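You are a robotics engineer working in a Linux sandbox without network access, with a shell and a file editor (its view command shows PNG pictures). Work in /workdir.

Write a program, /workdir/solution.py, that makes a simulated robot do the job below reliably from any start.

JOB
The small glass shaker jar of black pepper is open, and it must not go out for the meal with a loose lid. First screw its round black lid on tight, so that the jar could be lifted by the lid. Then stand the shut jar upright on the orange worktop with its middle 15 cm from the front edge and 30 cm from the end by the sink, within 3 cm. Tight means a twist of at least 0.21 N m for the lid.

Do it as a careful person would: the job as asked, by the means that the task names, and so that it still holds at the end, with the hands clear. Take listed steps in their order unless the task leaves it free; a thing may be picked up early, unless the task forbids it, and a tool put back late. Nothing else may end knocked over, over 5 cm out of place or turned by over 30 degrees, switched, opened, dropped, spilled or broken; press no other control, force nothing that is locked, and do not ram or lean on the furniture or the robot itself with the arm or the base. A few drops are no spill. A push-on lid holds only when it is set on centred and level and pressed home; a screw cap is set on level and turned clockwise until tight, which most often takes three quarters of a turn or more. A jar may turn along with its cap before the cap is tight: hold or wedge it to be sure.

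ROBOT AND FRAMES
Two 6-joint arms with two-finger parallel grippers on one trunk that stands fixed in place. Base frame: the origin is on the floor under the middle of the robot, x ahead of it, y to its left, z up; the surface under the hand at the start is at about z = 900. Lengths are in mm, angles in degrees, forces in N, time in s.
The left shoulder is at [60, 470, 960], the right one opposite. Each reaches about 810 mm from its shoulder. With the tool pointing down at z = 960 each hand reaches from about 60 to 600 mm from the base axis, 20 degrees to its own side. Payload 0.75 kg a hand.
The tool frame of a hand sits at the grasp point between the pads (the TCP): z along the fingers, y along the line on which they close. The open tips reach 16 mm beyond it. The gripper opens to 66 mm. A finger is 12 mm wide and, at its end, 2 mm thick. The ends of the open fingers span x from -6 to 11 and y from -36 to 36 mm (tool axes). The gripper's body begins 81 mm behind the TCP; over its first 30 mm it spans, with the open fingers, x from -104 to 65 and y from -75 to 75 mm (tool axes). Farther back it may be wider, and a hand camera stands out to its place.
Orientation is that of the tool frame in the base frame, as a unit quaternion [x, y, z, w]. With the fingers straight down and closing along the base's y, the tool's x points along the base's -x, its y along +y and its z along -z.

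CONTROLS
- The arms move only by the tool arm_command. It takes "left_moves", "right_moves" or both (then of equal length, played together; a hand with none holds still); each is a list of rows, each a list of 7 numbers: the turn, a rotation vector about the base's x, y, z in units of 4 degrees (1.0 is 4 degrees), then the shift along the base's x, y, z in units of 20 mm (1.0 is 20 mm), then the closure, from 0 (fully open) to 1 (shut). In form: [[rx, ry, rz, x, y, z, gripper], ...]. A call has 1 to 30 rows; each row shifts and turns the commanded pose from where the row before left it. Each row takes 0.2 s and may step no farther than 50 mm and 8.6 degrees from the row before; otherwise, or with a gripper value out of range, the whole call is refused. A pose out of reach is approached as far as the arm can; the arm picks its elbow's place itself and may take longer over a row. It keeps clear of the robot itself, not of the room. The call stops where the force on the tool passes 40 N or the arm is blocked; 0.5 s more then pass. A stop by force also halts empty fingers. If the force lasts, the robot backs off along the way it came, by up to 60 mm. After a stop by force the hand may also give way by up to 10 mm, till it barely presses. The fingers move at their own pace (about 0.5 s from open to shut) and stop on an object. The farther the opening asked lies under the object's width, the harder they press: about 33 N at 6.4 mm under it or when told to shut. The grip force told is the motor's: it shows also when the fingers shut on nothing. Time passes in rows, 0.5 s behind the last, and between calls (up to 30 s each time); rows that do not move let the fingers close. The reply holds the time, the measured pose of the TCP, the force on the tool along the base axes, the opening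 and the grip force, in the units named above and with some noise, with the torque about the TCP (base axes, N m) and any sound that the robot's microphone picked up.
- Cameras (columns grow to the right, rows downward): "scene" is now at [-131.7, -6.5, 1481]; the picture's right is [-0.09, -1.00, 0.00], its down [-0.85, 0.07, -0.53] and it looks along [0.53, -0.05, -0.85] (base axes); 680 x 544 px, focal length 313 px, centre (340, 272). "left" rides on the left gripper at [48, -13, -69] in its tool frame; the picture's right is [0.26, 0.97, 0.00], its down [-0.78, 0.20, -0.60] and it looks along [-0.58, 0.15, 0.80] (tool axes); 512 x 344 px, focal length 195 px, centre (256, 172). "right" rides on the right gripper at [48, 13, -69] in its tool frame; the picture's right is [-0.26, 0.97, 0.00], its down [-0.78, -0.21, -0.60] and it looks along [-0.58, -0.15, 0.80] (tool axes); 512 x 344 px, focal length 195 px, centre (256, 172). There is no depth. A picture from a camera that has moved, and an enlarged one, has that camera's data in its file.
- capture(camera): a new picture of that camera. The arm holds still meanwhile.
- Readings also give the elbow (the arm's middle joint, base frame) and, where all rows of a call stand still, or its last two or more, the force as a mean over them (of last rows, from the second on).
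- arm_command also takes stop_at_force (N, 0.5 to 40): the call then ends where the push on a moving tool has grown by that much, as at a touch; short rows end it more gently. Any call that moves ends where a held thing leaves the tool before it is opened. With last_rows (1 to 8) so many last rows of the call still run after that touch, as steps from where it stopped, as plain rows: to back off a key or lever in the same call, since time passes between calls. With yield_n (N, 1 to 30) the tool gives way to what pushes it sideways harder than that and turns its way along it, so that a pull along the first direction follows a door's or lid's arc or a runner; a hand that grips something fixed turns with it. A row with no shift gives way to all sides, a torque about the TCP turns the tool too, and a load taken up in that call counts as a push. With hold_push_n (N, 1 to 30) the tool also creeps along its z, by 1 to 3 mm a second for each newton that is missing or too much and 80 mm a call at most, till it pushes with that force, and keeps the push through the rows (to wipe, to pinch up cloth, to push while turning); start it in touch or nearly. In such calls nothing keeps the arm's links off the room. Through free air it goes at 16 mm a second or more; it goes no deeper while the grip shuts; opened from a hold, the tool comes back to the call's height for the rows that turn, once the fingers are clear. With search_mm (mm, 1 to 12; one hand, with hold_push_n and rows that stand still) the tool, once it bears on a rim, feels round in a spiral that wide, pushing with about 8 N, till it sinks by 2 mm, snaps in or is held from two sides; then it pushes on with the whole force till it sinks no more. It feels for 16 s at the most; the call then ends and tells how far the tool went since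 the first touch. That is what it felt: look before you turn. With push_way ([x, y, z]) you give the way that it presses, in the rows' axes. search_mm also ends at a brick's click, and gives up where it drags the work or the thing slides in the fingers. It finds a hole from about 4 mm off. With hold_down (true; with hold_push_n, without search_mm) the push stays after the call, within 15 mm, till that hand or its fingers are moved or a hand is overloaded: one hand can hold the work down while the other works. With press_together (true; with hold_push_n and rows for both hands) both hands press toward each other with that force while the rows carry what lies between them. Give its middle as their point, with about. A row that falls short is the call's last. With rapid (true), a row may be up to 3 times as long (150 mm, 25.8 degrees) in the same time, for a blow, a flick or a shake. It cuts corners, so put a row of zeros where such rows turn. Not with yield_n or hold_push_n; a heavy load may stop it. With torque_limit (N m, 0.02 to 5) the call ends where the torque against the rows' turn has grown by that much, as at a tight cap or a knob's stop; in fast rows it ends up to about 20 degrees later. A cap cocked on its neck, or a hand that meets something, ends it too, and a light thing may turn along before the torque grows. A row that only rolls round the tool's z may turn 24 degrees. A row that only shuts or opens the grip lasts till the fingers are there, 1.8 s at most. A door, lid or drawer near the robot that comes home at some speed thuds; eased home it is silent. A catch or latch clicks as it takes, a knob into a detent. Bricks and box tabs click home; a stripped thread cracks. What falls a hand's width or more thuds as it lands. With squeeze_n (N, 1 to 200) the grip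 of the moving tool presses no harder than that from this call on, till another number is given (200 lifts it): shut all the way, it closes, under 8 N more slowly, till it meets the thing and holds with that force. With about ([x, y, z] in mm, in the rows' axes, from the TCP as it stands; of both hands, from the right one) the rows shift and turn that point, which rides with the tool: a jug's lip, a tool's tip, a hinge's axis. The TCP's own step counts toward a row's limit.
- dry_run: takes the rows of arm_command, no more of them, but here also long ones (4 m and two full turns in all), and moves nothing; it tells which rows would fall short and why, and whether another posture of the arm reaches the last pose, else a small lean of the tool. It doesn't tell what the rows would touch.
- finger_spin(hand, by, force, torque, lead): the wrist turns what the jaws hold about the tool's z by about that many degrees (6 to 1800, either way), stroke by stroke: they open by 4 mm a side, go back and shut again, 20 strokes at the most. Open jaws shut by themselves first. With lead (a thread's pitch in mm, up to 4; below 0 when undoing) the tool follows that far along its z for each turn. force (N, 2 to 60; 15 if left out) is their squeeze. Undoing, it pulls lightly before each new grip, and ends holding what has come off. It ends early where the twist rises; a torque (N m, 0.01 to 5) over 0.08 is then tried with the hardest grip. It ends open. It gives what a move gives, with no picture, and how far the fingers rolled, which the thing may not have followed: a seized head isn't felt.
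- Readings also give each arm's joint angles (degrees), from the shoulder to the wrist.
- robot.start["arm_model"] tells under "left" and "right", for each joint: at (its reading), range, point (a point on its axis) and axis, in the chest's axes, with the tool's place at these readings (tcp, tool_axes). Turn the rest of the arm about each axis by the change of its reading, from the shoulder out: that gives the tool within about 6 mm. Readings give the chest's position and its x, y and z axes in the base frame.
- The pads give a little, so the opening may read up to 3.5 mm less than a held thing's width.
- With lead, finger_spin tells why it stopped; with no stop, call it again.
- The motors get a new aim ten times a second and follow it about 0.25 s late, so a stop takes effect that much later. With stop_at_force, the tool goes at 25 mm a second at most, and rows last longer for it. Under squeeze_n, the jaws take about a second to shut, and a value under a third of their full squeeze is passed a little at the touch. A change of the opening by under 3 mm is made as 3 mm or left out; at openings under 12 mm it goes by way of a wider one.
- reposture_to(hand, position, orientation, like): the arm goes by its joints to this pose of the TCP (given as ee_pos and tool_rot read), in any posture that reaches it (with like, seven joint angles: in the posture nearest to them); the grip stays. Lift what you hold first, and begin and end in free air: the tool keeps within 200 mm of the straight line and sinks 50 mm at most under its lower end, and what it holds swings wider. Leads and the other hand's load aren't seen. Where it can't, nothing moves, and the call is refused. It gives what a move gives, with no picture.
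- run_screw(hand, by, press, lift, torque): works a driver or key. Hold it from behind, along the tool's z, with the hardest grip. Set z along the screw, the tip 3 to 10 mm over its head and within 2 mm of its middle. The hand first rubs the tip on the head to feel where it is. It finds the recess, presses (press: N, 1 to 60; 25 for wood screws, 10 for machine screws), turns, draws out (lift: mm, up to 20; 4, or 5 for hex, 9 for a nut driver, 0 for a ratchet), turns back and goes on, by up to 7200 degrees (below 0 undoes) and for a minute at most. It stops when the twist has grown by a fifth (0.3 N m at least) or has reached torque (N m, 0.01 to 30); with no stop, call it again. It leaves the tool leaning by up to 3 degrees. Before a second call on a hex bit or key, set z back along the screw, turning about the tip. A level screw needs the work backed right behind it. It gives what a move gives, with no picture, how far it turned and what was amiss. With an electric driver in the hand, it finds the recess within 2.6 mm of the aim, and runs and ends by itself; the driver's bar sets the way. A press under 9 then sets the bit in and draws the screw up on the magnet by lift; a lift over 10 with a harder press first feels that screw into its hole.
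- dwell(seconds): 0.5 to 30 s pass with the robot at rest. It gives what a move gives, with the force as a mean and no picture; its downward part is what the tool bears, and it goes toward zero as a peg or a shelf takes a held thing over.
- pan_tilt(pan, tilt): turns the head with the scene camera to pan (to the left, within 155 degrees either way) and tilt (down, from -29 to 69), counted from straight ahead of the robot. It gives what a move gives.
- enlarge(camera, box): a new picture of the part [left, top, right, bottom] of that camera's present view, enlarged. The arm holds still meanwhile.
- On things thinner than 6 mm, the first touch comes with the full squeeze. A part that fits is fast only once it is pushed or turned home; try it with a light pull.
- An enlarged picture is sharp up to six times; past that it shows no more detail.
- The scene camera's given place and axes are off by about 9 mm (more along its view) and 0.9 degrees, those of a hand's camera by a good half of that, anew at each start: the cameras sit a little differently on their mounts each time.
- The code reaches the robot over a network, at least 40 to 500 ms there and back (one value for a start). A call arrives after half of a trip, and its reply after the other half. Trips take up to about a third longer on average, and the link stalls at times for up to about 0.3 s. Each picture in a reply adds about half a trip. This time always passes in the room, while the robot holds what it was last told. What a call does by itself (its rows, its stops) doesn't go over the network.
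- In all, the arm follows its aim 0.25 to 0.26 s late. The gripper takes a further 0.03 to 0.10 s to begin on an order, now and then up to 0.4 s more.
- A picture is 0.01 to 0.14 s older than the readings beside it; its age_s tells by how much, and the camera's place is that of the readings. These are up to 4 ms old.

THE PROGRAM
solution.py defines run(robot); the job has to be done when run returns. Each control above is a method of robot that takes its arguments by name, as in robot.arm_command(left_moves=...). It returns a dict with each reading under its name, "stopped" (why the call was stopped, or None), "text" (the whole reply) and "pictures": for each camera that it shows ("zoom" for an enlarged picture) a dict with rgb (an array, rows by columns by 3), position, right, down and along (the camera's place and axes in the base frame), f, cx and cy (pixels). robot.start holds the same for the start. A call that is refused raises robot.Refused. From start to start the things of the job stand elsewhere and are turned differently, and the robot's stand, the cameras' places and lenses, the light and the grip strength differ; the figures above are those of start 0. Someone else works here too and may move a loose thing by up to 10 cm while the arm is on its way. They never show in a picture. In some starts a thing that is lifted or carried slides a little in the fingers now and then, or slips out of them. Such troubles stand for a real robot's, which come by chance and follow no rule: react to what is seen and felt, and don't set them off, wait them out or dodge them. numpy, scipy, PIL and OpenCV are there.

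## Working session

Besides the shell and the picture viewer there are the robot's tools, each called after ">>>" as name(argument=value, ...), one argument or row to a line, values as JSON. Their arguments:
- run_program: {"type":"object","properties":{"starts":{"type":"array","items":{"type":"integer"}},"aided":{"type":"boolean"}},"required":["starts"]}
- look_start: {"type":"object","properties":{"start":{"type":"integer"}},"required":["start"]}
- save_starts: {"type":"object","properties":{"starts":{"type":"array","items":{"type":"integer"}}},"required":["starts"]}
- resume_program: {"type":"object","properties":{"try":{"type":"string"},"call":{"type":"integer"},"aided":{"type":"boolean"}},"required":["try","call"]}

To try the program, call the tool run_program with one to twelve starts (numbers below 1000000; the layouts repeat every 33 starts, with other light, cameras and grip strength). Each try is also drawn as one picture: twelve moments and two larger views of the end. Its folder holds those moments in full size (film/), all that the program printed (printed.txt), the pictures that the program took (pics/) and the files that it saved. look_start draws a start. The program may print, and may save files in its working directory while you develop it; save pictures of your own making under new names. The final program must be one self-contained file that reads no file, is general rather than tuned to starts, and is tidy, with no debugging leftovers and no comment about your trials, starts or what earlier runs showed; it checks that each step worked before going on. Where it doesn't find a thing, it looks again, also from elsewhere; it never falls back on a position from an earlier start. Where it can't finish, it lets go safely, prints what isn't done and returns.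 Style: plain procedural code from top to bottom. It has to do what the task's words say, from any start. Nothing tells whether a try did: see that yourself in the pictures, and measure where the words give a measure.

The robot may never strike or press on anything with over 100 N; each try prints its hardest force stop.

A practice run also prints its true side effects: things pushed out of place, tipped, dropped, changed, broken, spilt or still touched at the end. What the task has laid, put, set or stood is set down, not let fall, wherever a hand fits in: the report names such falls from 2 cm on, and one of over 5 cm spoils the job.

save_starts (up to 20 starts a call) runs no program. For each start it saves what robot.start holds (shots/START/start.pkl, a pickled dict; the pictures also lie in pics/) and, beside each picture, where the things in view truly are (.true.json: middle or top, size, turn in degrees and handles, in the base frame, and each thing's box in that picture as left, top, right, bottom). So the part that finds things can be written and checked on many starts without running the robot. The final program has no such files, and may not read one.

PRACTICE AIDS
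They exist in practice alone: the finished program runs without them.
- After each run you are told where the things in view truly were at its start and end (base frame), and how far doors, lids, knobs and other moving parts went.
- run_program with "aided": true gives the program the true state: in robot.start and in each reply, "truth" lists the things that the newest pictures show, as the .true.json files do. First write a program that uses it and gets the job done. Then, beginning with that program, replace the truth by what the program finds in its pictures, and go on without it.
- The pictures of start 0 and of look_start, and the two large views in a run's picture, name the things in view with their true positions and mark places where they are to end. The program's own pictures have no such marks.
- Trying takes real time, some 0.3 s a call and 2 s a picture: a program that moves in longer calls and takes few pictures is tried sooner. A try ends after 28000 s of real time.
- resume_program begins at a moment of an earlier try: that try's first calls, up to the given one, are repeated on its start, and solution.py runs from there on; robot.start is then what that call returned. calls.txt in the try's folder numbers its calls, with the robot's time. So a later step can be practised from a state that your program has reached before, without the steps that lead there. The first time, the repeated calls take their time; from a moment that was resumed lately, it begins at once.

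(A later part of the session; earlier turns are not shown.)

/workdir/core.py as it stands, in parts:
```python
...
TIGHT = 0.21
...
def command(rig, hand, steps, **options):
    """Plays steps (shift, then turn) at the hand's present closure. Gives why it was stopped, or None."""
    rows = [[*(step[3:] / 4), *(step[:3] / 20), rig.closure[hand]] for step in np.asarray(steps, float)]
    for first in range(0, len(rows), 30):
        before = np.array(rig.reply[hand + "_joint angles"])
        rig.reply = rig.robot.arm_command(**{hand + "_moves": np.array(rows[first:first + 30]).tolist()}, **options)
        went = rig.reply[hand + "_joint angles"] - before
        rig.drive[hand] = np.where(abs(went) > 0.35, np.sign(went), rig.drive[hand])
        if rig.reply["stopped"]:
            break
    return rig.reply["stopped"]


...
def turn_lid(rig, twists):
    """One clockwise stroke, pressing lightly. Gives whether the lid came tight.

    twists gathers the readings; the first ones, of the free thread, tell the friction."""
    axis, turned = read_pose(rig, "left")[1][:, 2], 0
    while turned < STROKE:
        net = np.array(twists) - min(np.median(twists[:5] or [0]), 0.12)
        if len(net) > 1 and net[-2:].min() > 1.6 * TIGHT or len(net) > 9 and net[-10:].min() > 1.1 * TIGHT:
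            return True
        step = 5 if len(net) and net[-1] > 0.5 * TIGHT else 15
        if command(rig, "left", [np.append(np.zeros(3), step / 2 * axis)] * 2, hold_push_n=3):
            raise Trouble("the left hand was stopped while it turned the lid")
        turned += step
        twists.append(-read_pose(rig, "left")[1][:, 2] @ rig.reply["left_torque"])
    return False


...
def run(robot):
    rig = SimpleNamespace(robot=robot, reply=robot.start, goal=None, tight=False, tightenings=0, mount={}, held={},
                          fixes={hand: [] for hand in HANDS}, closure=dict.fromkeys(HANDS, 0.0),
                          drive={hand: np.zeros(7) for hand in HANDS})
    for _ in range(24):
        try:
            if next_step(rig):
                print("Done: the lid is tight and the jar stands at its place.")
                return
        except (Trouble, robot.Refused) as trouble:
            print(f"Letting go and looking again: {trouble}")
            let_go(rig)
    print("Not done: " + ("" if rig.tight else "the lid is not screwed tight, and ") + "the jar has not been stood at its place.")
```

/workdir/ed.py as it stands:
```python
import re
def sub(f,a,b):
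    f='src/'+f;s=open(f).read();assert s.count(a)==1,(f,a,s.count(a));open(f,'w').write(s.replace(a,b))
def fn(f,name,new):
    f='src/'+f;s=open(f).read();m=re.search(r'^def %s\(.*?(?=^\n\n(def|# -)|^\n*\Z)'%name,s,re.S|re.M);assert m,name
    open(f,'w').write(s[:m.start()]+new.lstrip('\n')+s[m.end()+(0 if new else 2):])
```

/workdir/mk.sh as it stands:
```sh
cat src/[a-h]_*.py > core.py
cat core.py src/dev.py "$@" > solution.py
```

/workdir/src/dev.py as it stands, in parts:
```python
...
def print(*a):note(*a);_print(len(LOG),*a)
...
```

```bash
cd /workdir && python3 - <<'E'
from ed import *
s=open('src/g_run.py').read().lstrip('\n'); open('src/g_run.py','w').write(s)
sub('e_arm.py','''        before = np.array(rig.reply[hand + "_joint angles"])''','''        joints = np.array(rig.reply[hand + "_joint angles"])''')
sub('e_arm.py','''"_joint angles"] - before''','''"_joint angles"] - joints''')
sub('g_run.py','tightenings=0, mount={}, held={},','tightenings=0, mapped=[], mount={}, held={},')
E
sh mk.sh && cp core.py solution.py && python3 - <<'E'
import ast,re,collections
s=open('/workdir/solution.py').read()
t=ast.parse(s)
names=[n.name for n in t.body if isinstance(n,(ast.FunctionDef,ast.ClassDef))]
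for n in t.body:
    if isinstance(n,ast.Assign):
        for x in ast.walk(n.targets[0]):
            if isinstance(x,ast.Name): names.append(x.id)
use=collections.Counter(x.id for x in ast.walk(t) if isinstance(x,ast.Name) and isinstance(x.ctx,ast.Load))
print('unused',[n for n in names if not use[n]])
for f in t.body:
    if isinstance(f,ast.FunctionDef):
        st={x.id for x in ast.walk(f) if isinstance(x,ast.Name) and isinstance(x.ctx,ast.Store)}|{a.arg for a in f.args.args}
        ld={x.id for x in ast.walk(f) if isinstance(x,ast.Name) and isinstance(x.ctx,ast.Load)}
        if st-ld-{'_'}: print(f.name,st-ld)
print(max(map(len,s.splitlines())), len(re.findall(r'\n\n\n\n',s)))
print(set(re.findall(r'rig\.(\w+)',s)))
E
```

```text
unused ['run']
132 0
{'pattern', 'robot', 'ways', 'tight', 'mapped', 'held', 'drive', 'goal', 'scene', 'fixes', 'closure', 'tightenings', 'reply', 'mount', 'corner'}
```

>>> run_program(
  starts=[300,301,302,303,304,305,306,307,308,309,310],
)

```text
start 300: the program ran to its end; ended at 469 s after 380 calls; force stops 0; side effects: none; picture: runs/034_start300/film.png
truly, at the start (base frame, mm): spice jar middle [314.0, 250.0, 950.0], turned 87.0 degrees; right end of the worktop top [660.0, 30.0, 900.0], turned -90.0 degrees; lid middle [330.0, 176.0, 909.0], turned -90.0 degrees; steel cup middle [609.0, 491.0, 916.0], turned -90.0 degrees; mixing bowl middle [660.0, 120.0, 950.0], turned -90.0 degrees; wooden spoon middle [665.0, 305.0, 908.0], turned 10.0 degrees; olive bowl middle [590.0, 560.0, 920.0], turned -90.0 degrees
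truly, at the end (base frame, mm): spice jar middle [399.0, -4.0, 950.0], turned 51.0 degrees; right end of the worktop top [660.0, 30.0, 900.0], turned -90.0 degrees; olive middle [589.0, 579.0, 926.0], turned -11.0 degrees; olive bowl middle [590.0, 560.0, 920.0], turned -90.0 degrees; steel cup middle [609.0, 491.0, 916.0], turned -90.0 degrees; olive middle [611.0, 558.0, 926.0], turned -92.0 degrees; anchovy dish middle [579.0, 665.0, 911.0], turned -90.0 degrees; anchovy fillet middle [579.0, 659.0, 912.0], turned -93.0 degrees; mint bowl middle [663.0, 537.0, 920.0], turned -90.0 degrees; mayonnaise bowl middle [644.0, 615.0, 923.0], turned -90.0 degrees; garlic dish middle [650.0, 660.0, 956.0], turned -90.0 degrees; gherkin bowl middle [585.0, 743.0, 920.0], turned -90.0 degrees
truly, parts that move: top right unit drawer slides from 0 (shut) to 475 (open) mm: 0 at the start, 0 to 0 on the way, 0 at the end; second right unit drawer slides from 0 (shut) to 475 (open) mm: 0 at the start, 0 to 0 on the way, 0 at the end
Done: the lid is tight and the jar stands at its place.

start 301: the program ran to its end; ended at 334 s after 267 calls; force stops 0; side effects: none; picture: runs/034_start301/film.png
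truly, at the start (base frame, mm): spice jar middle [292.0, 125.0, 950.0], turned 35.0 degrees; right end of the worktop top [660.0, -20.0, 900.0], turned -90.0 degrees; lid middle [298.0, 0.0, 909.0], turned -90.0 degrees; top right unit drawer middle [493.0, -100.0, 780.0], slid to 0.0 (shut 0.0, open 475.0); mixing bowl middle [660.0, 70.0, 950.0], turned -90.0 degrees; fork middle [620.0, -85.0, 911.0], turned -2.0 degrees; spoon middle [620.0, -135.0, 909.0], turned 3.0 degrees; wooden spoon middle [665.0, 255.0, 908.0], turned 10.0 degrees; steel cup middle [609.0, 441.0, 916.0], turned -90.0 degrees
truly, at the end (base frame, mm): spice jar middle [401.0, -51.0, 950.0], turned 9.0 degrees; right end of the worktop top [660.0, -20.0, 900.0], turned -90.0 degrees; olive middle [589.0, 529.0, 926.0], turned -11.0 degrees; olive bowl middle [590.0, 510.0, 920.0], turned -90.0 degrees; olive middle [611.0, 508.0, 926.0], turned -92.0 degrees; steel cup middle [609.0, 441.0, 916.0], turned -90.0 degrees; anchovy dish middle [579.0, 615.0, 911.0], turned -90.0 degrees; anchovy fillet middle [579.0, 609.0, 912.0], turned -93.0 degrees; mayonnaise bowl middle [644.0, 565.0, 923.0], turned -90.0 degrees; garlic dish middle [650.0, 610.0, 956.0], turned -90.0 degrees; mint bowl middle [663.0, 487.0, 920.0], turned -90.0 degrees; gherkin bowl middle [585.0, 693.0, 920.0], turned -90.0 degrees; chilli sauce dish middle [642.0, 694.0, 957.0], turned -90.0 degrees; onion bowl middle [651.0, 653.0, 923.0], turned -90.0 degrees
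truly, parts that move: top right unit drawer slides from 0 (shut) to 475 (open) mm: 0 at the start, 0 to 0 on the way, 0 at the end; second right unit drawer slides from 0 (shut) to 475 (open) mm: 0 at the start, 0 to 0 on the way, 0 at the end
Done: the lid is tight and the jar stands at its place.

start 302: the program ran to its end; ended at 299 s after 312 calls; force stops 0; side effects: none; picture: runs/034_start302/film.png
truly, at the start (base frame, mm): spice jar middle [342.0, 355.0, 950.0], turned -63.0 degrees; right end of the worktop top [660.0, 80.0, 900.0], turned -90.0 degrees; lid middle [330.0, 147.0, 909.0], turned -90.0 degrees
truly, at the end (base frame, mm): spice jar middle [399.0, 48.0, 950.0], turned -92.0 degrees; right end of the worktop top [660.0, 80.0, 900.0], turned -90.0 degrees; steel cup middle [609.0, 541.0, 916.0], turned -90.0 degrees; olive bowl middle [590.0, 610.0, 920.0], turned -90.0 degrees; olive middle [589.0, 629.0, 926.0], turned -11.0 degrees; olive middle [611.0, 608.0, 926.0], turned -92.0 degrees; anchovy dish middle [579.0, 715.0, 911.0], turned -90.0 degrees; mint bowl middle [663.0, 587.0, 920.0], turned -90.0 degrees; mayonnaise bowl middle [644.0, 665.0, 923.0], turned -90.0 degrees
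truly, parts that move: top right unit drawer slides from 0 (shut) to 475 (open) mm: 0 at the start, 0 to 0 on the way, 0 at the end; second right unit drawer slides from 0 (shut) to 475 (open) mm: 0 at the start, 0 to 0 on the way, 0 at the end
Done: the lid is tight and the jar stands at its place.

start 303: the program ran to its end; ended at 420 s after 442 calls; force stops 0; side effects: none; picture: runs/034_start303/film.png
truly, at the start (base frame, mm): spice jar middle [303.0, 328.0, 950.0], turned -108.0 degrees; right end of the worktop top [660.0, 30.0, 900.0], turned -90.0 degrees; lid middle [330.0, 116.0, 909.0], turned -90.0 degrees
truly, at the end (base frame, mm): spice jar middle [399.0, -3.0, 950.0], turned -129.0 degrees; right end of the worktop top [660.0, 30.0, 900.0], turned -90.0 degrees; olive middle [589.0, 579.0, 926.0], turned -11.0 degrees; olive bowl middle [590.0, 560.0, 920.0], turned -90.0 degrees; steel cup middle [609.0, 491.0, 916.0], turned -90.0 degrees; anchovy dish middle [579.0, 665.0, 911.0], turned -90.0 degrees; anchovy fillet middle [579.0, 659.0, 912.0], turned -93.0 degrees; mint bowl middle [663.0, 537.0, 920.0], turned -90.0 degrees; mayonnaise bowl middle [644.0, 615.0, 923.0], turned -90.0 degrees; garlic dish middle [650.0, 660.0, 956.0], turned -90.0 degrees; gherkin bowl middle [585.0, 743.0, 920.0], turned -90.0 degrees; onion bowl middle [651.0, 703.0, 923.0], turned -90.0 degrees
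truly, parts that move: top right unit drawer slides from 0 (shut) to 475 (open) mm: 0 at the start, 0 to 0 on the way, 0 at the end; second right unit drawer slides from 0 (shut) to 475 (open) mm: 0 at the start, 0 to 0 on the way, 0 at the end; right middle cupboard door turns from 0 (shut) to 108 (open) degrees: 0 at the start, 0 to 0 on the way, 0 at the end
Done: the lid is tight and the jar stands at its place.

start 304: the program ran to its end; ended at 341 s after 309 calls; force stops 0; side effects: none; picture: runs/034_start304/film.png
truly, at the start (base frame, mm): spice jar middle [361.0, 245.0, 950.0], turned 165.0 degrees; right end of the worktop top [710.0, 30.0, 900.0], turned -90.0 degrees; lid middle [380.0, 170.0, 909.0], turned -90.0 degrees; olive middle [643.0, 537.0, 931.0], turned 0.0 degrees; olive middle [629.0, 559.0, 927.0], turned -82.0 degrees; steel cup middle [659.0, 491.0, 916.0], turned -90.0 degrees; olive bowl middle [640.0, 560.0, 920.0], turned -90.0 degrees; olive middle [639.0, 579.0, 926.0], turned -11.0 degrees; olive middle [648.0, 562.0, 921.0], turned -96.0 degrees; olive middle [661.0, 558.0, 926.0], turned -92.0 degrees
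truly, at the end (base frame, mm): spice jar middle [452.0, -1.0, 950.0], turned 145.0 degrees; right end of the worktop top [710.0, 30.0, 900.0], turned -90.0 degrees; olive middle [639.0, 579.0, 926.0], turned -11.0 degrees; olive bowl middle [640.0, 560.0, 920.0], turned -90.0 degrees; steel cup middle [659.0, 491.0, 916.0], turned -90.0 degrees
truly, parts that move: top right unit drawer slides from 0 (shut) to 475 (open) mm: 0 at the start, 0 to 0 on the way, 0 at the end; second right unit drawer slides from 0 (shut) to 475 (open) mm: 0 at the start, 0 to 0 on the way, 0 at the end
Done: the lid is tight and the jar stands at its place.

start 305: the program ran to its end; ended at 317 s after 234 calls; force stops 0; side effects: none; picture: runs/034_start305/film.png
truly, at the start (base frame, mm): spice jar middle [373.0, 87.0, 950.0], turned 151.0 degrees; right end of the worktop top [660.0, 30.0, 900.0], turned -90.0 degrees; lid middle [330.0, 15.0, 909.0], turned -90.0 degrees; top right unit drawer middle [493.0, -50.0, 780.0], slid to 0.0 (shut 0.0, open 475.0); mixing bowl middle [660.0, 120.0, 950.0], turned -90.0 degrees; fork middle [620.0, -35.0, 911.0], turned -2.0 degrees; spoon middle [620.0, -85.0, 909.0], turned 3.0 degrees
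truly, at the end (base frame, mm): spice jar middle [400.0, -3.0, 950.0], turned 144.0 degrees; right end of the worktop top [660.0, 30.0, 900.0], turned -90.0 degrees; olive middle [589.0, 578.0, 926.0], turned -11.0 degrees; olive bowl middle [590.0, 560.0, 920.0], turned -90.0 degrees; steel cup middle [609.0, 491.0, 916.0], turned -90.0 degrees; olive middle [611.0, 558.0, 926.0], turned -93.0 degrees; anchovy fillet middle [579.0, 659.0, 912.0], turned -93.0 degrees; anchovy dish middle [579.0, 665.0, 911.0], turned -90.0 degrees; mint bowl middle [663.0, 537.0, 920.0], turned -90.0 degrees; mayonnaise bowl middle [644.0, 615.0, 923.0], turned -90.0 degrees; garlic dish middle [650.0, 659.0, 956.0], turned -90.0 degrees; gherkin bowl middle [585.0, 743.0, 920.0], turned -90.0 degrees
truly, parts that move: top right unit drawer slides from 0 (shut) to 475 (open) mm: 0 at the start, 0 to 0 on the way, 0 at the end; second right unit drawer slides from 0 (shut) to 475 (open) mm: 0 at the start, 0 to 0 on the way, 0 at the end
Done: the lid is tight and the jar stands at its place.

start 306: the program ran to its end; ended at 403 s after 402 calls; force stops 0; side effects: none; picture: runs/034_start306/film.png
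truly, at the start (base frame, mm): spice jar middle [471.0, 139.0, 950.0], turned 70.0 degrees; right end of the worktop top [710.0, -120.0, 900.0], turned -90.0 degrees; lid middle [380.0, 32.0, 909.0], turned -90.0 degrees; kitchen scale tare button middle [614.0, 885.0, 919.0], slid to -0.0 (shut 0.0, open 2.0); gherkin bowl middle [635.0, 593.0, 920.0], turned -90.0 degrees; teaspoon middle [640.0, 805.0, 907.0], turned -2.0 degrees; top right unit drawer middle [543.0, -200.0, 780.0], slid to 0.0 (shut 0.0, open 475.0); anchovy dish middle [629.0, 515.0, 911.0], turned -90.0 degrees; chilli sauce dish middle [692.0, 594.0, 957.0], turned -90.0 degrees; anchovy fillet middle [629.0, 509.0, 912.0], turned -93.0 degrees; celery bowl middle [696.0, 643.0, 923.0], turned -90.0 degrees
truly, at the end (base frame, mm): spice jar middle [450.0, -149.0, 950.0], turned 46.0 degrees; right end of the worktop top [710.0, -120.0, 900.0], turned -90.0 degrees; lid middle [450.0, -149.0, 995.0], turned -5.0 degrees; anchovy dish middle [629.0, 515.0, 911.0], turned -90.0 degrees; anchovy fillet middle [629.0, 509.0, 912.0], turned -93.0 degrees; olive bowl middle [640.0, 410.0, 920.0], turned -90.0 degrees; gherkin bowl middle [635.0, 593.0, 920.0], turned -90.0 degrees; garlic dish middle [700.0, 509.0, 956.0], turned -90.0 degrees; steel cup middle [659.0, 341.0, 916.0], turned -90.0 degrees; chilli sauce dish middle [692.0, 594.0, 957.0], turned -90.0 degrees; mayonnaise bowl middle [694.0, 465.0, 923.0], turned -90.0 degrees
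truly, parts that move: kitchen scale tare button slides from 0 (shut) to 2 (open) mm: -0 at the start, -0 to -0 on the way, -0 at the end; top right unit drawer slides from 0 (shut) to 475 (open) mm: 0 at the start, 0 to 0 on the way, 0 at the end; second right unit drawer slides from 0 (shut) to 475 (open) mm: 0 at the start, 0 to 0 on the way, 0 at the end
Done: the lid is tight and the jar stands at its place.

start 307: the program ran to its end; ended at 413 s after 396 calls; force stops 0; side effects: none; picture: runs/034_start307/film.png
truly, at the start (base frame, mm): spice jar middle [327.0, 288.0, 950.0], turned 139.0 degrees; right end of the worktop top [660.0, 30.0, 900.0], turned -90.0 degrees; lid middle [330.0, 158.0, 909.0], turned -90.0 degrees; olive middle [593.0, 537.0, 931.0], turned 0.0 degrees; olive middle [579.0, 559.0, 927.0], turned -82.0 degrees; steel cup middle [609.0, 491.0, 916.0], turned -90.0 degrees; olive bowl middle [590.0, 560.0, 920.0], turned -90.0 degrees; olive middle [589.0, 579.0, 926.0], turned -11.0 degrees; olive middle [598.0, 562.0, 921.0], turned -96.0 degrees; olive middle [611.0, 558.0, 926.0], turned -92.0 degrees; mint bowl middle [663.0, 537.0, 920.0], turned -90.0 degrees; wooden spoon middle [665.0, 305.0, 908.0], turned 10.0 degrees; anchovy fillet middle [584.0, 656.0, 914.0], turned -90.0 degrees; anchovy fillet middle [579.0, 659.0, 912.0], turned -93.0 degrees; anchovy dish middle [579.0, 665.0, 911.0], turned -90.0 degrees; anchovy fillet middle [574.0, 676.0, 914.0], turned -90.0 degrees
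truly, at the end (base frame, mm): spice jar middle [400.0, -2.0, 950.0], turned 110.0 degrees; right end of the worktop top [660.0, 30.0, 900.0], turned -90.0 degrees; olive middle [589.0, 579.0, 926.0], turned -11.0 degrees; olive bowl middle [590.0, 560.0, 920.0], turned -90.0 degrees; steel cup middle [609.0, 491.0, 916.0], turned -90.0 degrees; olive middle [611.0, 558.0, 926.0], turned -92.0 degrees; anchovy dish middle [579.0, 665.0, 911.0], turned -90.0 degrees; anchovy fillet middle [579.0, 659.0, 912.0], turned -93.0 degrees; mint bowl middle [663.0, 537.0, 920.0], turned -90.0 degrees; mayonnaise bowl middle [644.0, 615.0, 923.0], turned -90.0 degrees; garlic dish middle [650.0, 660.0, 956.0], turned -90.0 degrees; gherkin bowl middle [585.0, 743.0, 920.0], turned -90.0 degrees
truly, parts that move: top right unit drawer slides from 0 (shut) to 475 (open) mm: 0 at the start, 0 to 0 on the way, 0 at the end; second right unit drawer slides from 0 (shut) to 475 (open) mm: 0 at the start, 0 to 0 on the way, 0 at the end
Done: the lid is tight and the jar stands at its place.

start 308: the program ran to its end; ended at 306 s after 301 calls; force stops 0; side effects: none; picture: runs/034_start308/film.png
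truly, at the start (base frame, mm): spice jar middle [390.0, 279.0, 950.0], turned -33.0 degrees; right end of the worktop top [660.0, 30.0, 900.0], turned -90.0 degrees; lid middle [330.0, 192.0, 909.0], turned -90.0 degrees; steel cup middle [609.0, 491.0, 916.0], turned -90.0 degrees; olive middle [579.0, 559.0, 927.0], turned -82.0 degrees
truly, at the end (base frame, mm): spice jar middle [398.0, -2.0, 950.0], turned -59.0 degrees; right end of the worktop top [660.0, 30.0, 900.0], turned -90.0 degrees; olive middle [589.0, 579.0, 926.0], turned -11.0 degrees; olive bowl middle [590.0, 560.0, 920.0], turned -90.0 degrees; steel cup middle [609.0, 491.0, 916.0], turned -90.0 degrees; anchovy dish middle [579.0, 665.0, 911.0], turned -90.0 degrees; anchovy fillet middle [579.0, 659.0, 912.0], turned -93.0 degrees; mint bowl middle [663.0, 537.0, 920.0], turned -90.0 degrees; mayonnaise bowl middle [644.0, 615.0, 923.0], turned -90.0 degrees; garlic dish middle [650.0, 660.0, 956.0], turned -90.0 degrees
truly, parts that move: top right unit drawer slides from 0 (shut) to 475 (open) mm: 0 at the start, 0 to 0 on the way, 0 at the end; second right unit drawer slides from 0 (shut) to 475 (open) mm: 0 at the start, 0 to 0 on the way, 0 at the end
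Done: the lid is tight and the jar stands at its place.

start 309: the program ran to its end; ended at 329 s after 331 calls; force stops 0; side effects: none; picture: runs/034_start309/film.png
truly, at the start (base frame, mm): spice jar middle [425.0, 175.0, 950.0], turned -64.0 degrees; right end of the worktop top [710.0, -120.0, 900.0], turned -90.0 degrees; lid middle [380.0, 69.0, 909.0], turned -90.0 degrees; steel cup middle [659.0, 341.0, 916.0], turned -90.0 degrees; top right unit drawer middle [543.0, -200.0, 780.0], slid to 0.0 (shut 0.0, open 475.0); olive bowl middle [640.0, 410.0, 920.0], turned -90.0 degrees
truly, at the end (base frame, mm): spice jar middle [450.0, -150.0, 950.0], turned -86.0 degrees; right end of the worktop top [710.0, -120.0, 900.0], turned -90.0 degrees; olive middle [639.0, 429.0, 926.0], turned -11.0 degrees; anchovy fillet middle [624.0, 526.0, 914.0], turned -90.0 degrees; lid middle [450.0, -150.0, 995.0], turned -74.0 degrees; anchovy dish middle [629.0, 515.0, 911.0], turned -90.0 degrees; anchovy fillet middle [629.0, 509.0, 912.0], turned -93.0 degrees; olive bowl middle [640.0, 410.0, 920.0], turned -90.0 degrees; olive middle [661.0, 408.0, 926.0], turned -92.0 degrees; gherkin bowl middle [635.0, 593.0, 920.0], turned -90.0 degrees; steel cup middle [659.0, 341.0, 916.0], turned -90.0 degrees; garlic dish middle [700.0, 510.0, 956.0], turned -90.0 degrees; mayonnaise bowl middle [694.0, 465.0, 923.0], turned -90.0 degrees; chilli sauce dish middle [692.0, 594.0, 957.0], turned -90.0 degrees; onion bowl middle [701.0, 553.0, 923.0], turned -90.0 degrees
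truly, parts that move: top right unit drawer slides from 0 (shut) to 475 (open) mm: 0 at the start, 0 to 0 on the way, 0 at the end; second right unit drawer slides from 0 (shut) to 475 (open) mm: 0 at the start, 0 to 0 on the way, 0 at the end
Done: the lid is tight and the jar stands at its place.

start 310: the program ran to its end; ended at 295 s after 283 calls; force stops 0; side effects: none; picture: runs/034_start310/film.png
truly, at the start (base frame, mm): spice jar middle [404.0, 139.0, 950.0], turned 118.0 degrees; right end of the worktop top [710.0, 30.0, 900.0], turned -90.0 degrees; lid middle [380.0, 19.0, 909.0], turned -90.0 degrees; top right unit drawer middle [543.0, -50.0, 780.0], slid to 0.0 (shut 0.0, open 475.0); mixing bowl middle [710.0, 120.0, 950.0], turned -90.0 degrees; steel cup middle [659.0, 491.0, 916.0], turned -90.0 degrees; wooden spoon middle [715.0, 305.0, 908.0], turned 10.0 degrees
truly, at the end (base frame, mm): spice jar middle [451.0, -1.0, 950.0], turned 85.0 degrees; right end of the worktop top [710.0, 30.0, 900.0], turned -90.0 degrees; olive middle [639.0, 579.0, 926.0], turned -11.0 degrees; olive bowl middle [640.0, 560.0, 920.0], turned -90.0 degrees; steel cup middle [659.0, 491.0, 916.0], turned -90.0 degrees; anchovy dish middle [629.0, 665.0, 911.0], turned -90.0 degrees; anchovy fillet middle [629.0, 659.0, 912.0], turned -93.0 degrees; mint bowl middle [713.0, 537.0, 920.0], turned -90.0 degrees
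truly, parts that move: top right unit drawer slides from 0 (shut) to 475 (open) mm: 0 at the start, 0 to 0 on the way, 0 at the end; second right unit drawer slides from 0 (shut) to 475 (open) mm: 0 at the start, 0 to 0 on the way, 0 at the end
Done: the lid is tight and the jar stands at its place.
```

View /workdir/runs/034_start300/film.png

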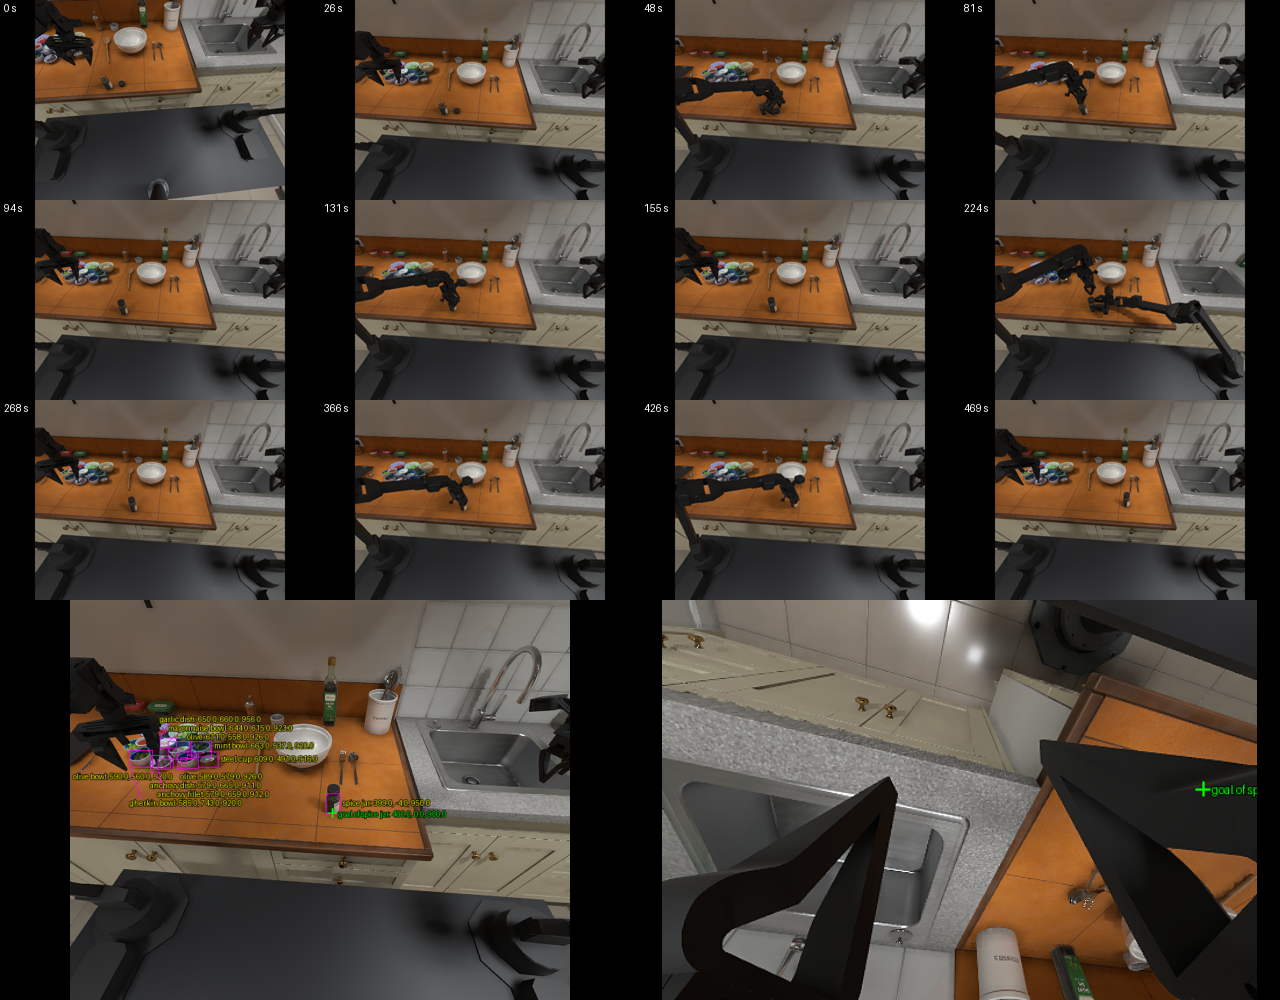

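```bash
cd /workdir; ls runs/034_start300 runs/034_start300/film; ls runs/034_start300/pics | tail -8; tail -5 runs/034_start300/calls.txt; grep -n hold_push runs/034_start300/calls.txt | tail -3; cat runs/034_start300/printed.txt
```

```text
runs/034_start300:
calls.txt
film
film.png
pics
printed.txt
solution.py

runs/034_start300/film:
00_0s.png
01_26s.png
02_48s.png
03_81s.png
04_94s.png
05_131s.png
06_155s.png
07_224s.png
08_268s.png
09_366s.png
10_426s.png
11_469s.png
396_left.json
396_left.png
418_scene.json
418_scene.png
419_zoom.json
419_zoom.png
420_zoom.json
420_zoom.png
376 464.6 s arm_command
377 467.7 s arm_command
378 468.0 s capture
379 468.4 s enlarge
380 468.8 s enlarge
Done: the lid is tight and the jar stands at its place.
```

```bash
cd /workdir && cat > ends.py <<'E'
import sys,glob,cv2,numpy as np
tiles=[]
for d in sorted(glob.glob(f'runs/{sys.argv[1]}_start*')):
    f=sorted(glob.glob(d+'/pics/*_zoom.png'),key=lambda p:int(p.split('/')[-1].split('_')[0]))[-1]
    im=cv2.imread(f);h,w=im.shape[:2]
    c=im[h//2-150:h//2+150,w//2-110:w//2+110]
    c=(255*(c/255.)**0.6).astype(np.uint8)
    cv2.putText(c,d.split('start')[1],(4,18),0,0.6,(255,255,255),2)
    tiles.append(c)
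while len(tiles)%6: tiles.append(0*tiles[0])
cv2.imwrite(f'ends_{sys.argv[1]}.png',np.vstack([np.hstack(tiles[i:i+6]) for i in range(0,len(tiles),6)]))
E
python3 ends.py 034; cat src/dev.py; cat ev.py
```

```text
import pickle,time,traceback
np.set_printoptions(precision=1,suppress=True,linewidth=220)
LOG=[];TR={};DUMP={};RIG=[];LINES=[]
def note(*a):LINES.append(' '.join(map(str,(len(LOG),)+a)))
def say(*a):note(*a);print(*a)
def tr():return [(*map(int,TR[k]['centre']),TR[k]['tilt'],int(TR[k]['yaw'])) for k in('lid','spice jar') if k in TR]
class Spy:
    def __init__(s,robot):
        s._r=robot;s.start=robot.start;s.Refused=robot.Refused
        for t in robot.start.get('truth',[]):TR[t['name']]=t
    def __getattr__(s,n):
        def f(**k):
            r=getattr(s._r,n)(**k)
            for t in r.get('truth',[]):TR[t['name']]=t
            LOG.append((n,k,{a:b for a,b in r.items() if a!='pictures'}))
            ex=[l for l in r['text'].split('\n') if not l.startswith(('left_','right_','chest','head','clock','left joints','right joints','taken','stops so far'))]
            if ex and n not in('enlarge','capture'):say('   #',len(LOG),n,ex)
            return r
        return f
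def _fmt(v):
    if isinstance(v,np.ndarray):return str(v) if v.ndim==1 else 'R'+str(v[:,2]*57.3)
    if isinstance(v,float):return '%.2f'%v
    if isinstance(v,tuple):return '('+' '.join(map(_fmt,v))+')'
    if isinstance(v,dict):return 'view%d'%len(v.get('points',[]))
    if isinstance(v,list):
        if len(v)==1 and v[0] is JAR[0]:return 'BODY'
        for n in('LID','JAR','SHUT','CAPPED'):
            if v is globals()[n]:return n
        return '['+' '.join(map(_fmt,v))+']'
    return '' if isinstance(v,SimpleNamespace) else str(v)
def _wrap(n,loud=False):
    if n not in globals():return
    g=globals()[n]
    def f(*a,**k):
        if loud:note('>>',n,*map(_fmt,a))
        if n=='take_fix':b=true_pose(*a)
        r=g(*a,**k);x=''
        if n=='take_fix':c=true_pose(*a);x=_fmt((c[0],c[1],c[0]-b[0],turn_between(b[1],c[1])))
        if n=='fit_round':DUMP[len(LOG),len(LINES)]=([dict(c,rgb=cv2.imencode('.jpg',c['rgb'],[1,95])[1]) for c in a[0]],a[1:],r);x=_fmt(r[0][:3]-a[2])+' %.3f '%r[0][5]+str(tr())
        if n=='lower_lid':x=_fmt(held_foot(a[0],'left')-a[1])
        if n=='touch_down':x=_fmt(held_foot(*a))
        note('  ',n,*map(_fmt,a),'->',_fmt(r),x);return r
    globals()[n]=f
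for _n in 'take_fix fit_round find_jar work_place plan_leg lower_lid touch_down turn_lid set_grip check_hold'.split():_wrap(_n)
for _n in 'survey take_lid set_lid_on move_jar lay_lid_aside hold_jar screw_lid carry_jar let_go lift_lid_off find'.split():_wrap(_n,True)
_print=print
def print(*a):note(*a);_print(len(LOG),*a)
def say(*a):print(*a)
_sv=survey
def survey(rig):
    _sv(rig);RIG.append(rig);note('GOAL',rig.goal,rig.ways[0]*57.3)
_sh=shades;SH=[]
def shades(v,p):
    SH.append(_sh(v,p))
    if len(SH)%2==0:note('ncc %.3f'%np.corrcoef(*SH[-2:])[0,1],tr())
    return SH[-1]
_lg=let_go;NLG=[0]
def let_go(rig):
    _lg(rig);NLG[0]+=1
    if NLG[0]>=4:raise RuntimeError('dev cap')
if 'run' in globals():main=run
def run(robot):
    try: main(Spy(robot))
    except Exception: say(traceback.format_exc()[-600:])
    finally: pickle.dump((LOG,DUMP),open('log.pkl','wb'));open('notes.txt','w').write('\n'.join(LINES))
import pickle,numpy as np,sys,glob,re
from scipy.spatial.transform import Rotation as R
np.set_printoptions(precision=1,suppress=True,linewidth=250)
for d in sorted(sum([glob.glob(f'runs/{a}*') for a in sys.argv[1:]],[]),key=lambda d:(d[:8],int(d.split('start')[1]))):
    L,D=pickle.load(open(d+'/log.pkl','rb'));N=open(d+'/notes.txt').read().split('\n')
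    T={};ev=[];last={};mt=0;goal=None;rel={};mf=0
    for i,(n,k,r) in enumerate(L,1):
        t={t['name']:t for t in r.get('truth',[])};T.update(t)
        for h in('left','right'):
            if h+'_contact_force' in r:mf=max(mf,np.linalg.norm(r[h+'_contact_force']))
        for x in('lid','spice jar'):
            if x not in t:continue
            c=np.array(t[x]['centre']);
            if x!='lid':mt=max(mt,t[x]['tilt'])
            if 'left_ee_pos' not in r:continue
            held=None
            for h in('left','right'):
                p=np.array(r[h+'_ee_pos']);A=R.from_quat(r[h+'_tool_rot']).as_matrix()
                if 25<r[h+'_finger_gap']<45 and np.linalg.norm(p-c)<(25 if x=='lid' else 40):held=(h,(c-p)@A)
            near=min(np.linalg.norm(np.array(r[h+'_ee_pos'])-c) for h in('left','right'))
            if x in last:
                c0,h0,n0=last[x]
                if held and h0 and np.linalg.norm(held[1]-h0[1])>3.5:ev.append(f'{i} SLID {x} {held[1]-h0[1]} tilt {t[x]["tilt"]}')
                if not held and not h0 and np.linalg.norm(c-c0)>5 and (x!='lid' or c0[2]<950):ev.append(f'{i} MOVED {x} {c0}->{c} tilt {t[x]["tilt"]} hand {n0:.0f}->{near:.0f}')
                if h0 and not held and (c0[2]-c[2]>(12 if x=='lid' else 3) or t[x]['tilt']>5):ev.append(f'{i} FELL {x} {c0}->{c} tilt {t[x]["tilt"]}')
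            last[x]=(c,held,near)
    if not T:print(d[5:],len(L),[l for l in N if 'Letting' in l or 'one:' in l]);continue
    g=np.array(T['right end of the worktop']['top'][:2])-[260,30];j=T['spice jar'];l=T['lid']
    print(d[5:],len(L),'err',j['centre'][:2]-g,'lidz',l['centre'][2],'maxtilt',mt,'F%.0f'%mf,'tw',[x.split('[')[1].split(']')[0].split()[-3:] for x in N if 'turn_lid' in x and 'True' in x],'low',[x.split('None')[1] for x in N if 'lower_lid' in x and 'None' in x],'DONE' if any('Done' in x for x in N) else 'FAIL')
    tr=[x for x in N if 'Letting' in x or 'Error' in x or 'not clear' in x or 'not worked' in x]
    for e in sorted(ev+tr[:5],key=lambda e:int(e.split()[0]) if e.split()[0].isdigit() else 9999)[:12]:print('     ',e)
```

View /workdir/ends_034.png

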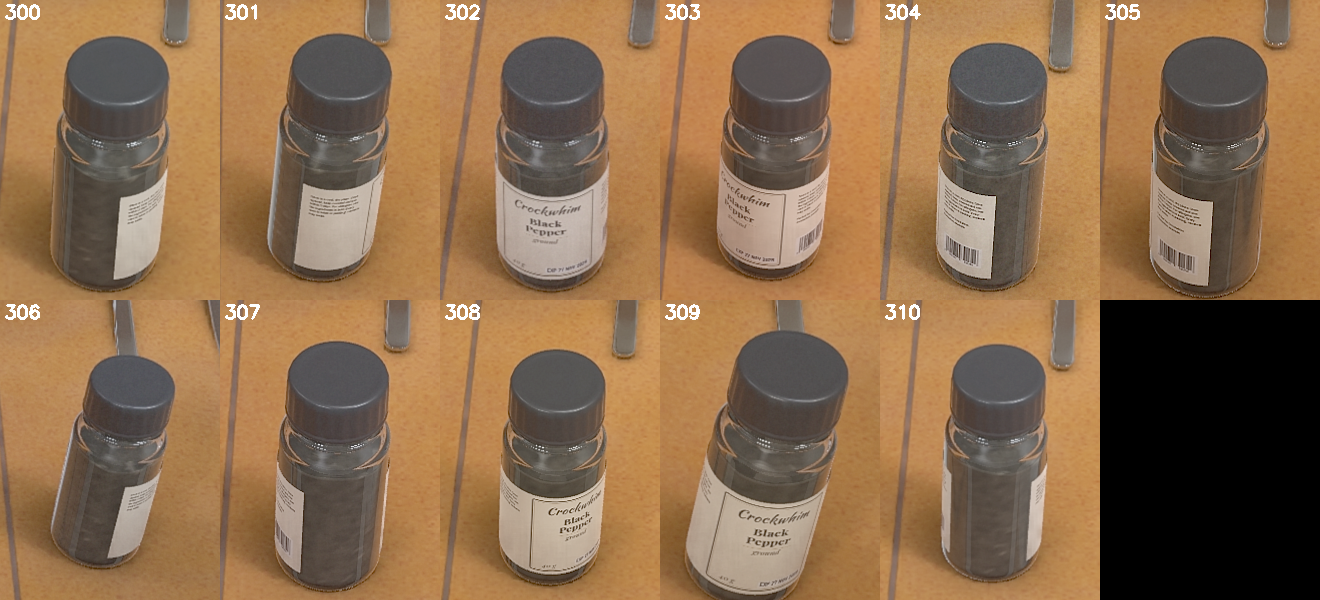

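```bash
cd /workdir && python3 - <<'E'
from ed import *
sub('f_steps.py','''net[-10:].min() > 1.1 * TIGHT:
            return True''','''net[-10:].min() > 1.1 * TIGHT:
            print(f"The lid holds against a twist of {net[-2:].max():.2f} N m.")
            return True''')
E
sh mk.sh && cp core.py solution.py && grep -n "holds against" solution.py
```

```text
1010:            print(f"The lid holds against a twist of {net[-2:].max():.2f} N m.")
```

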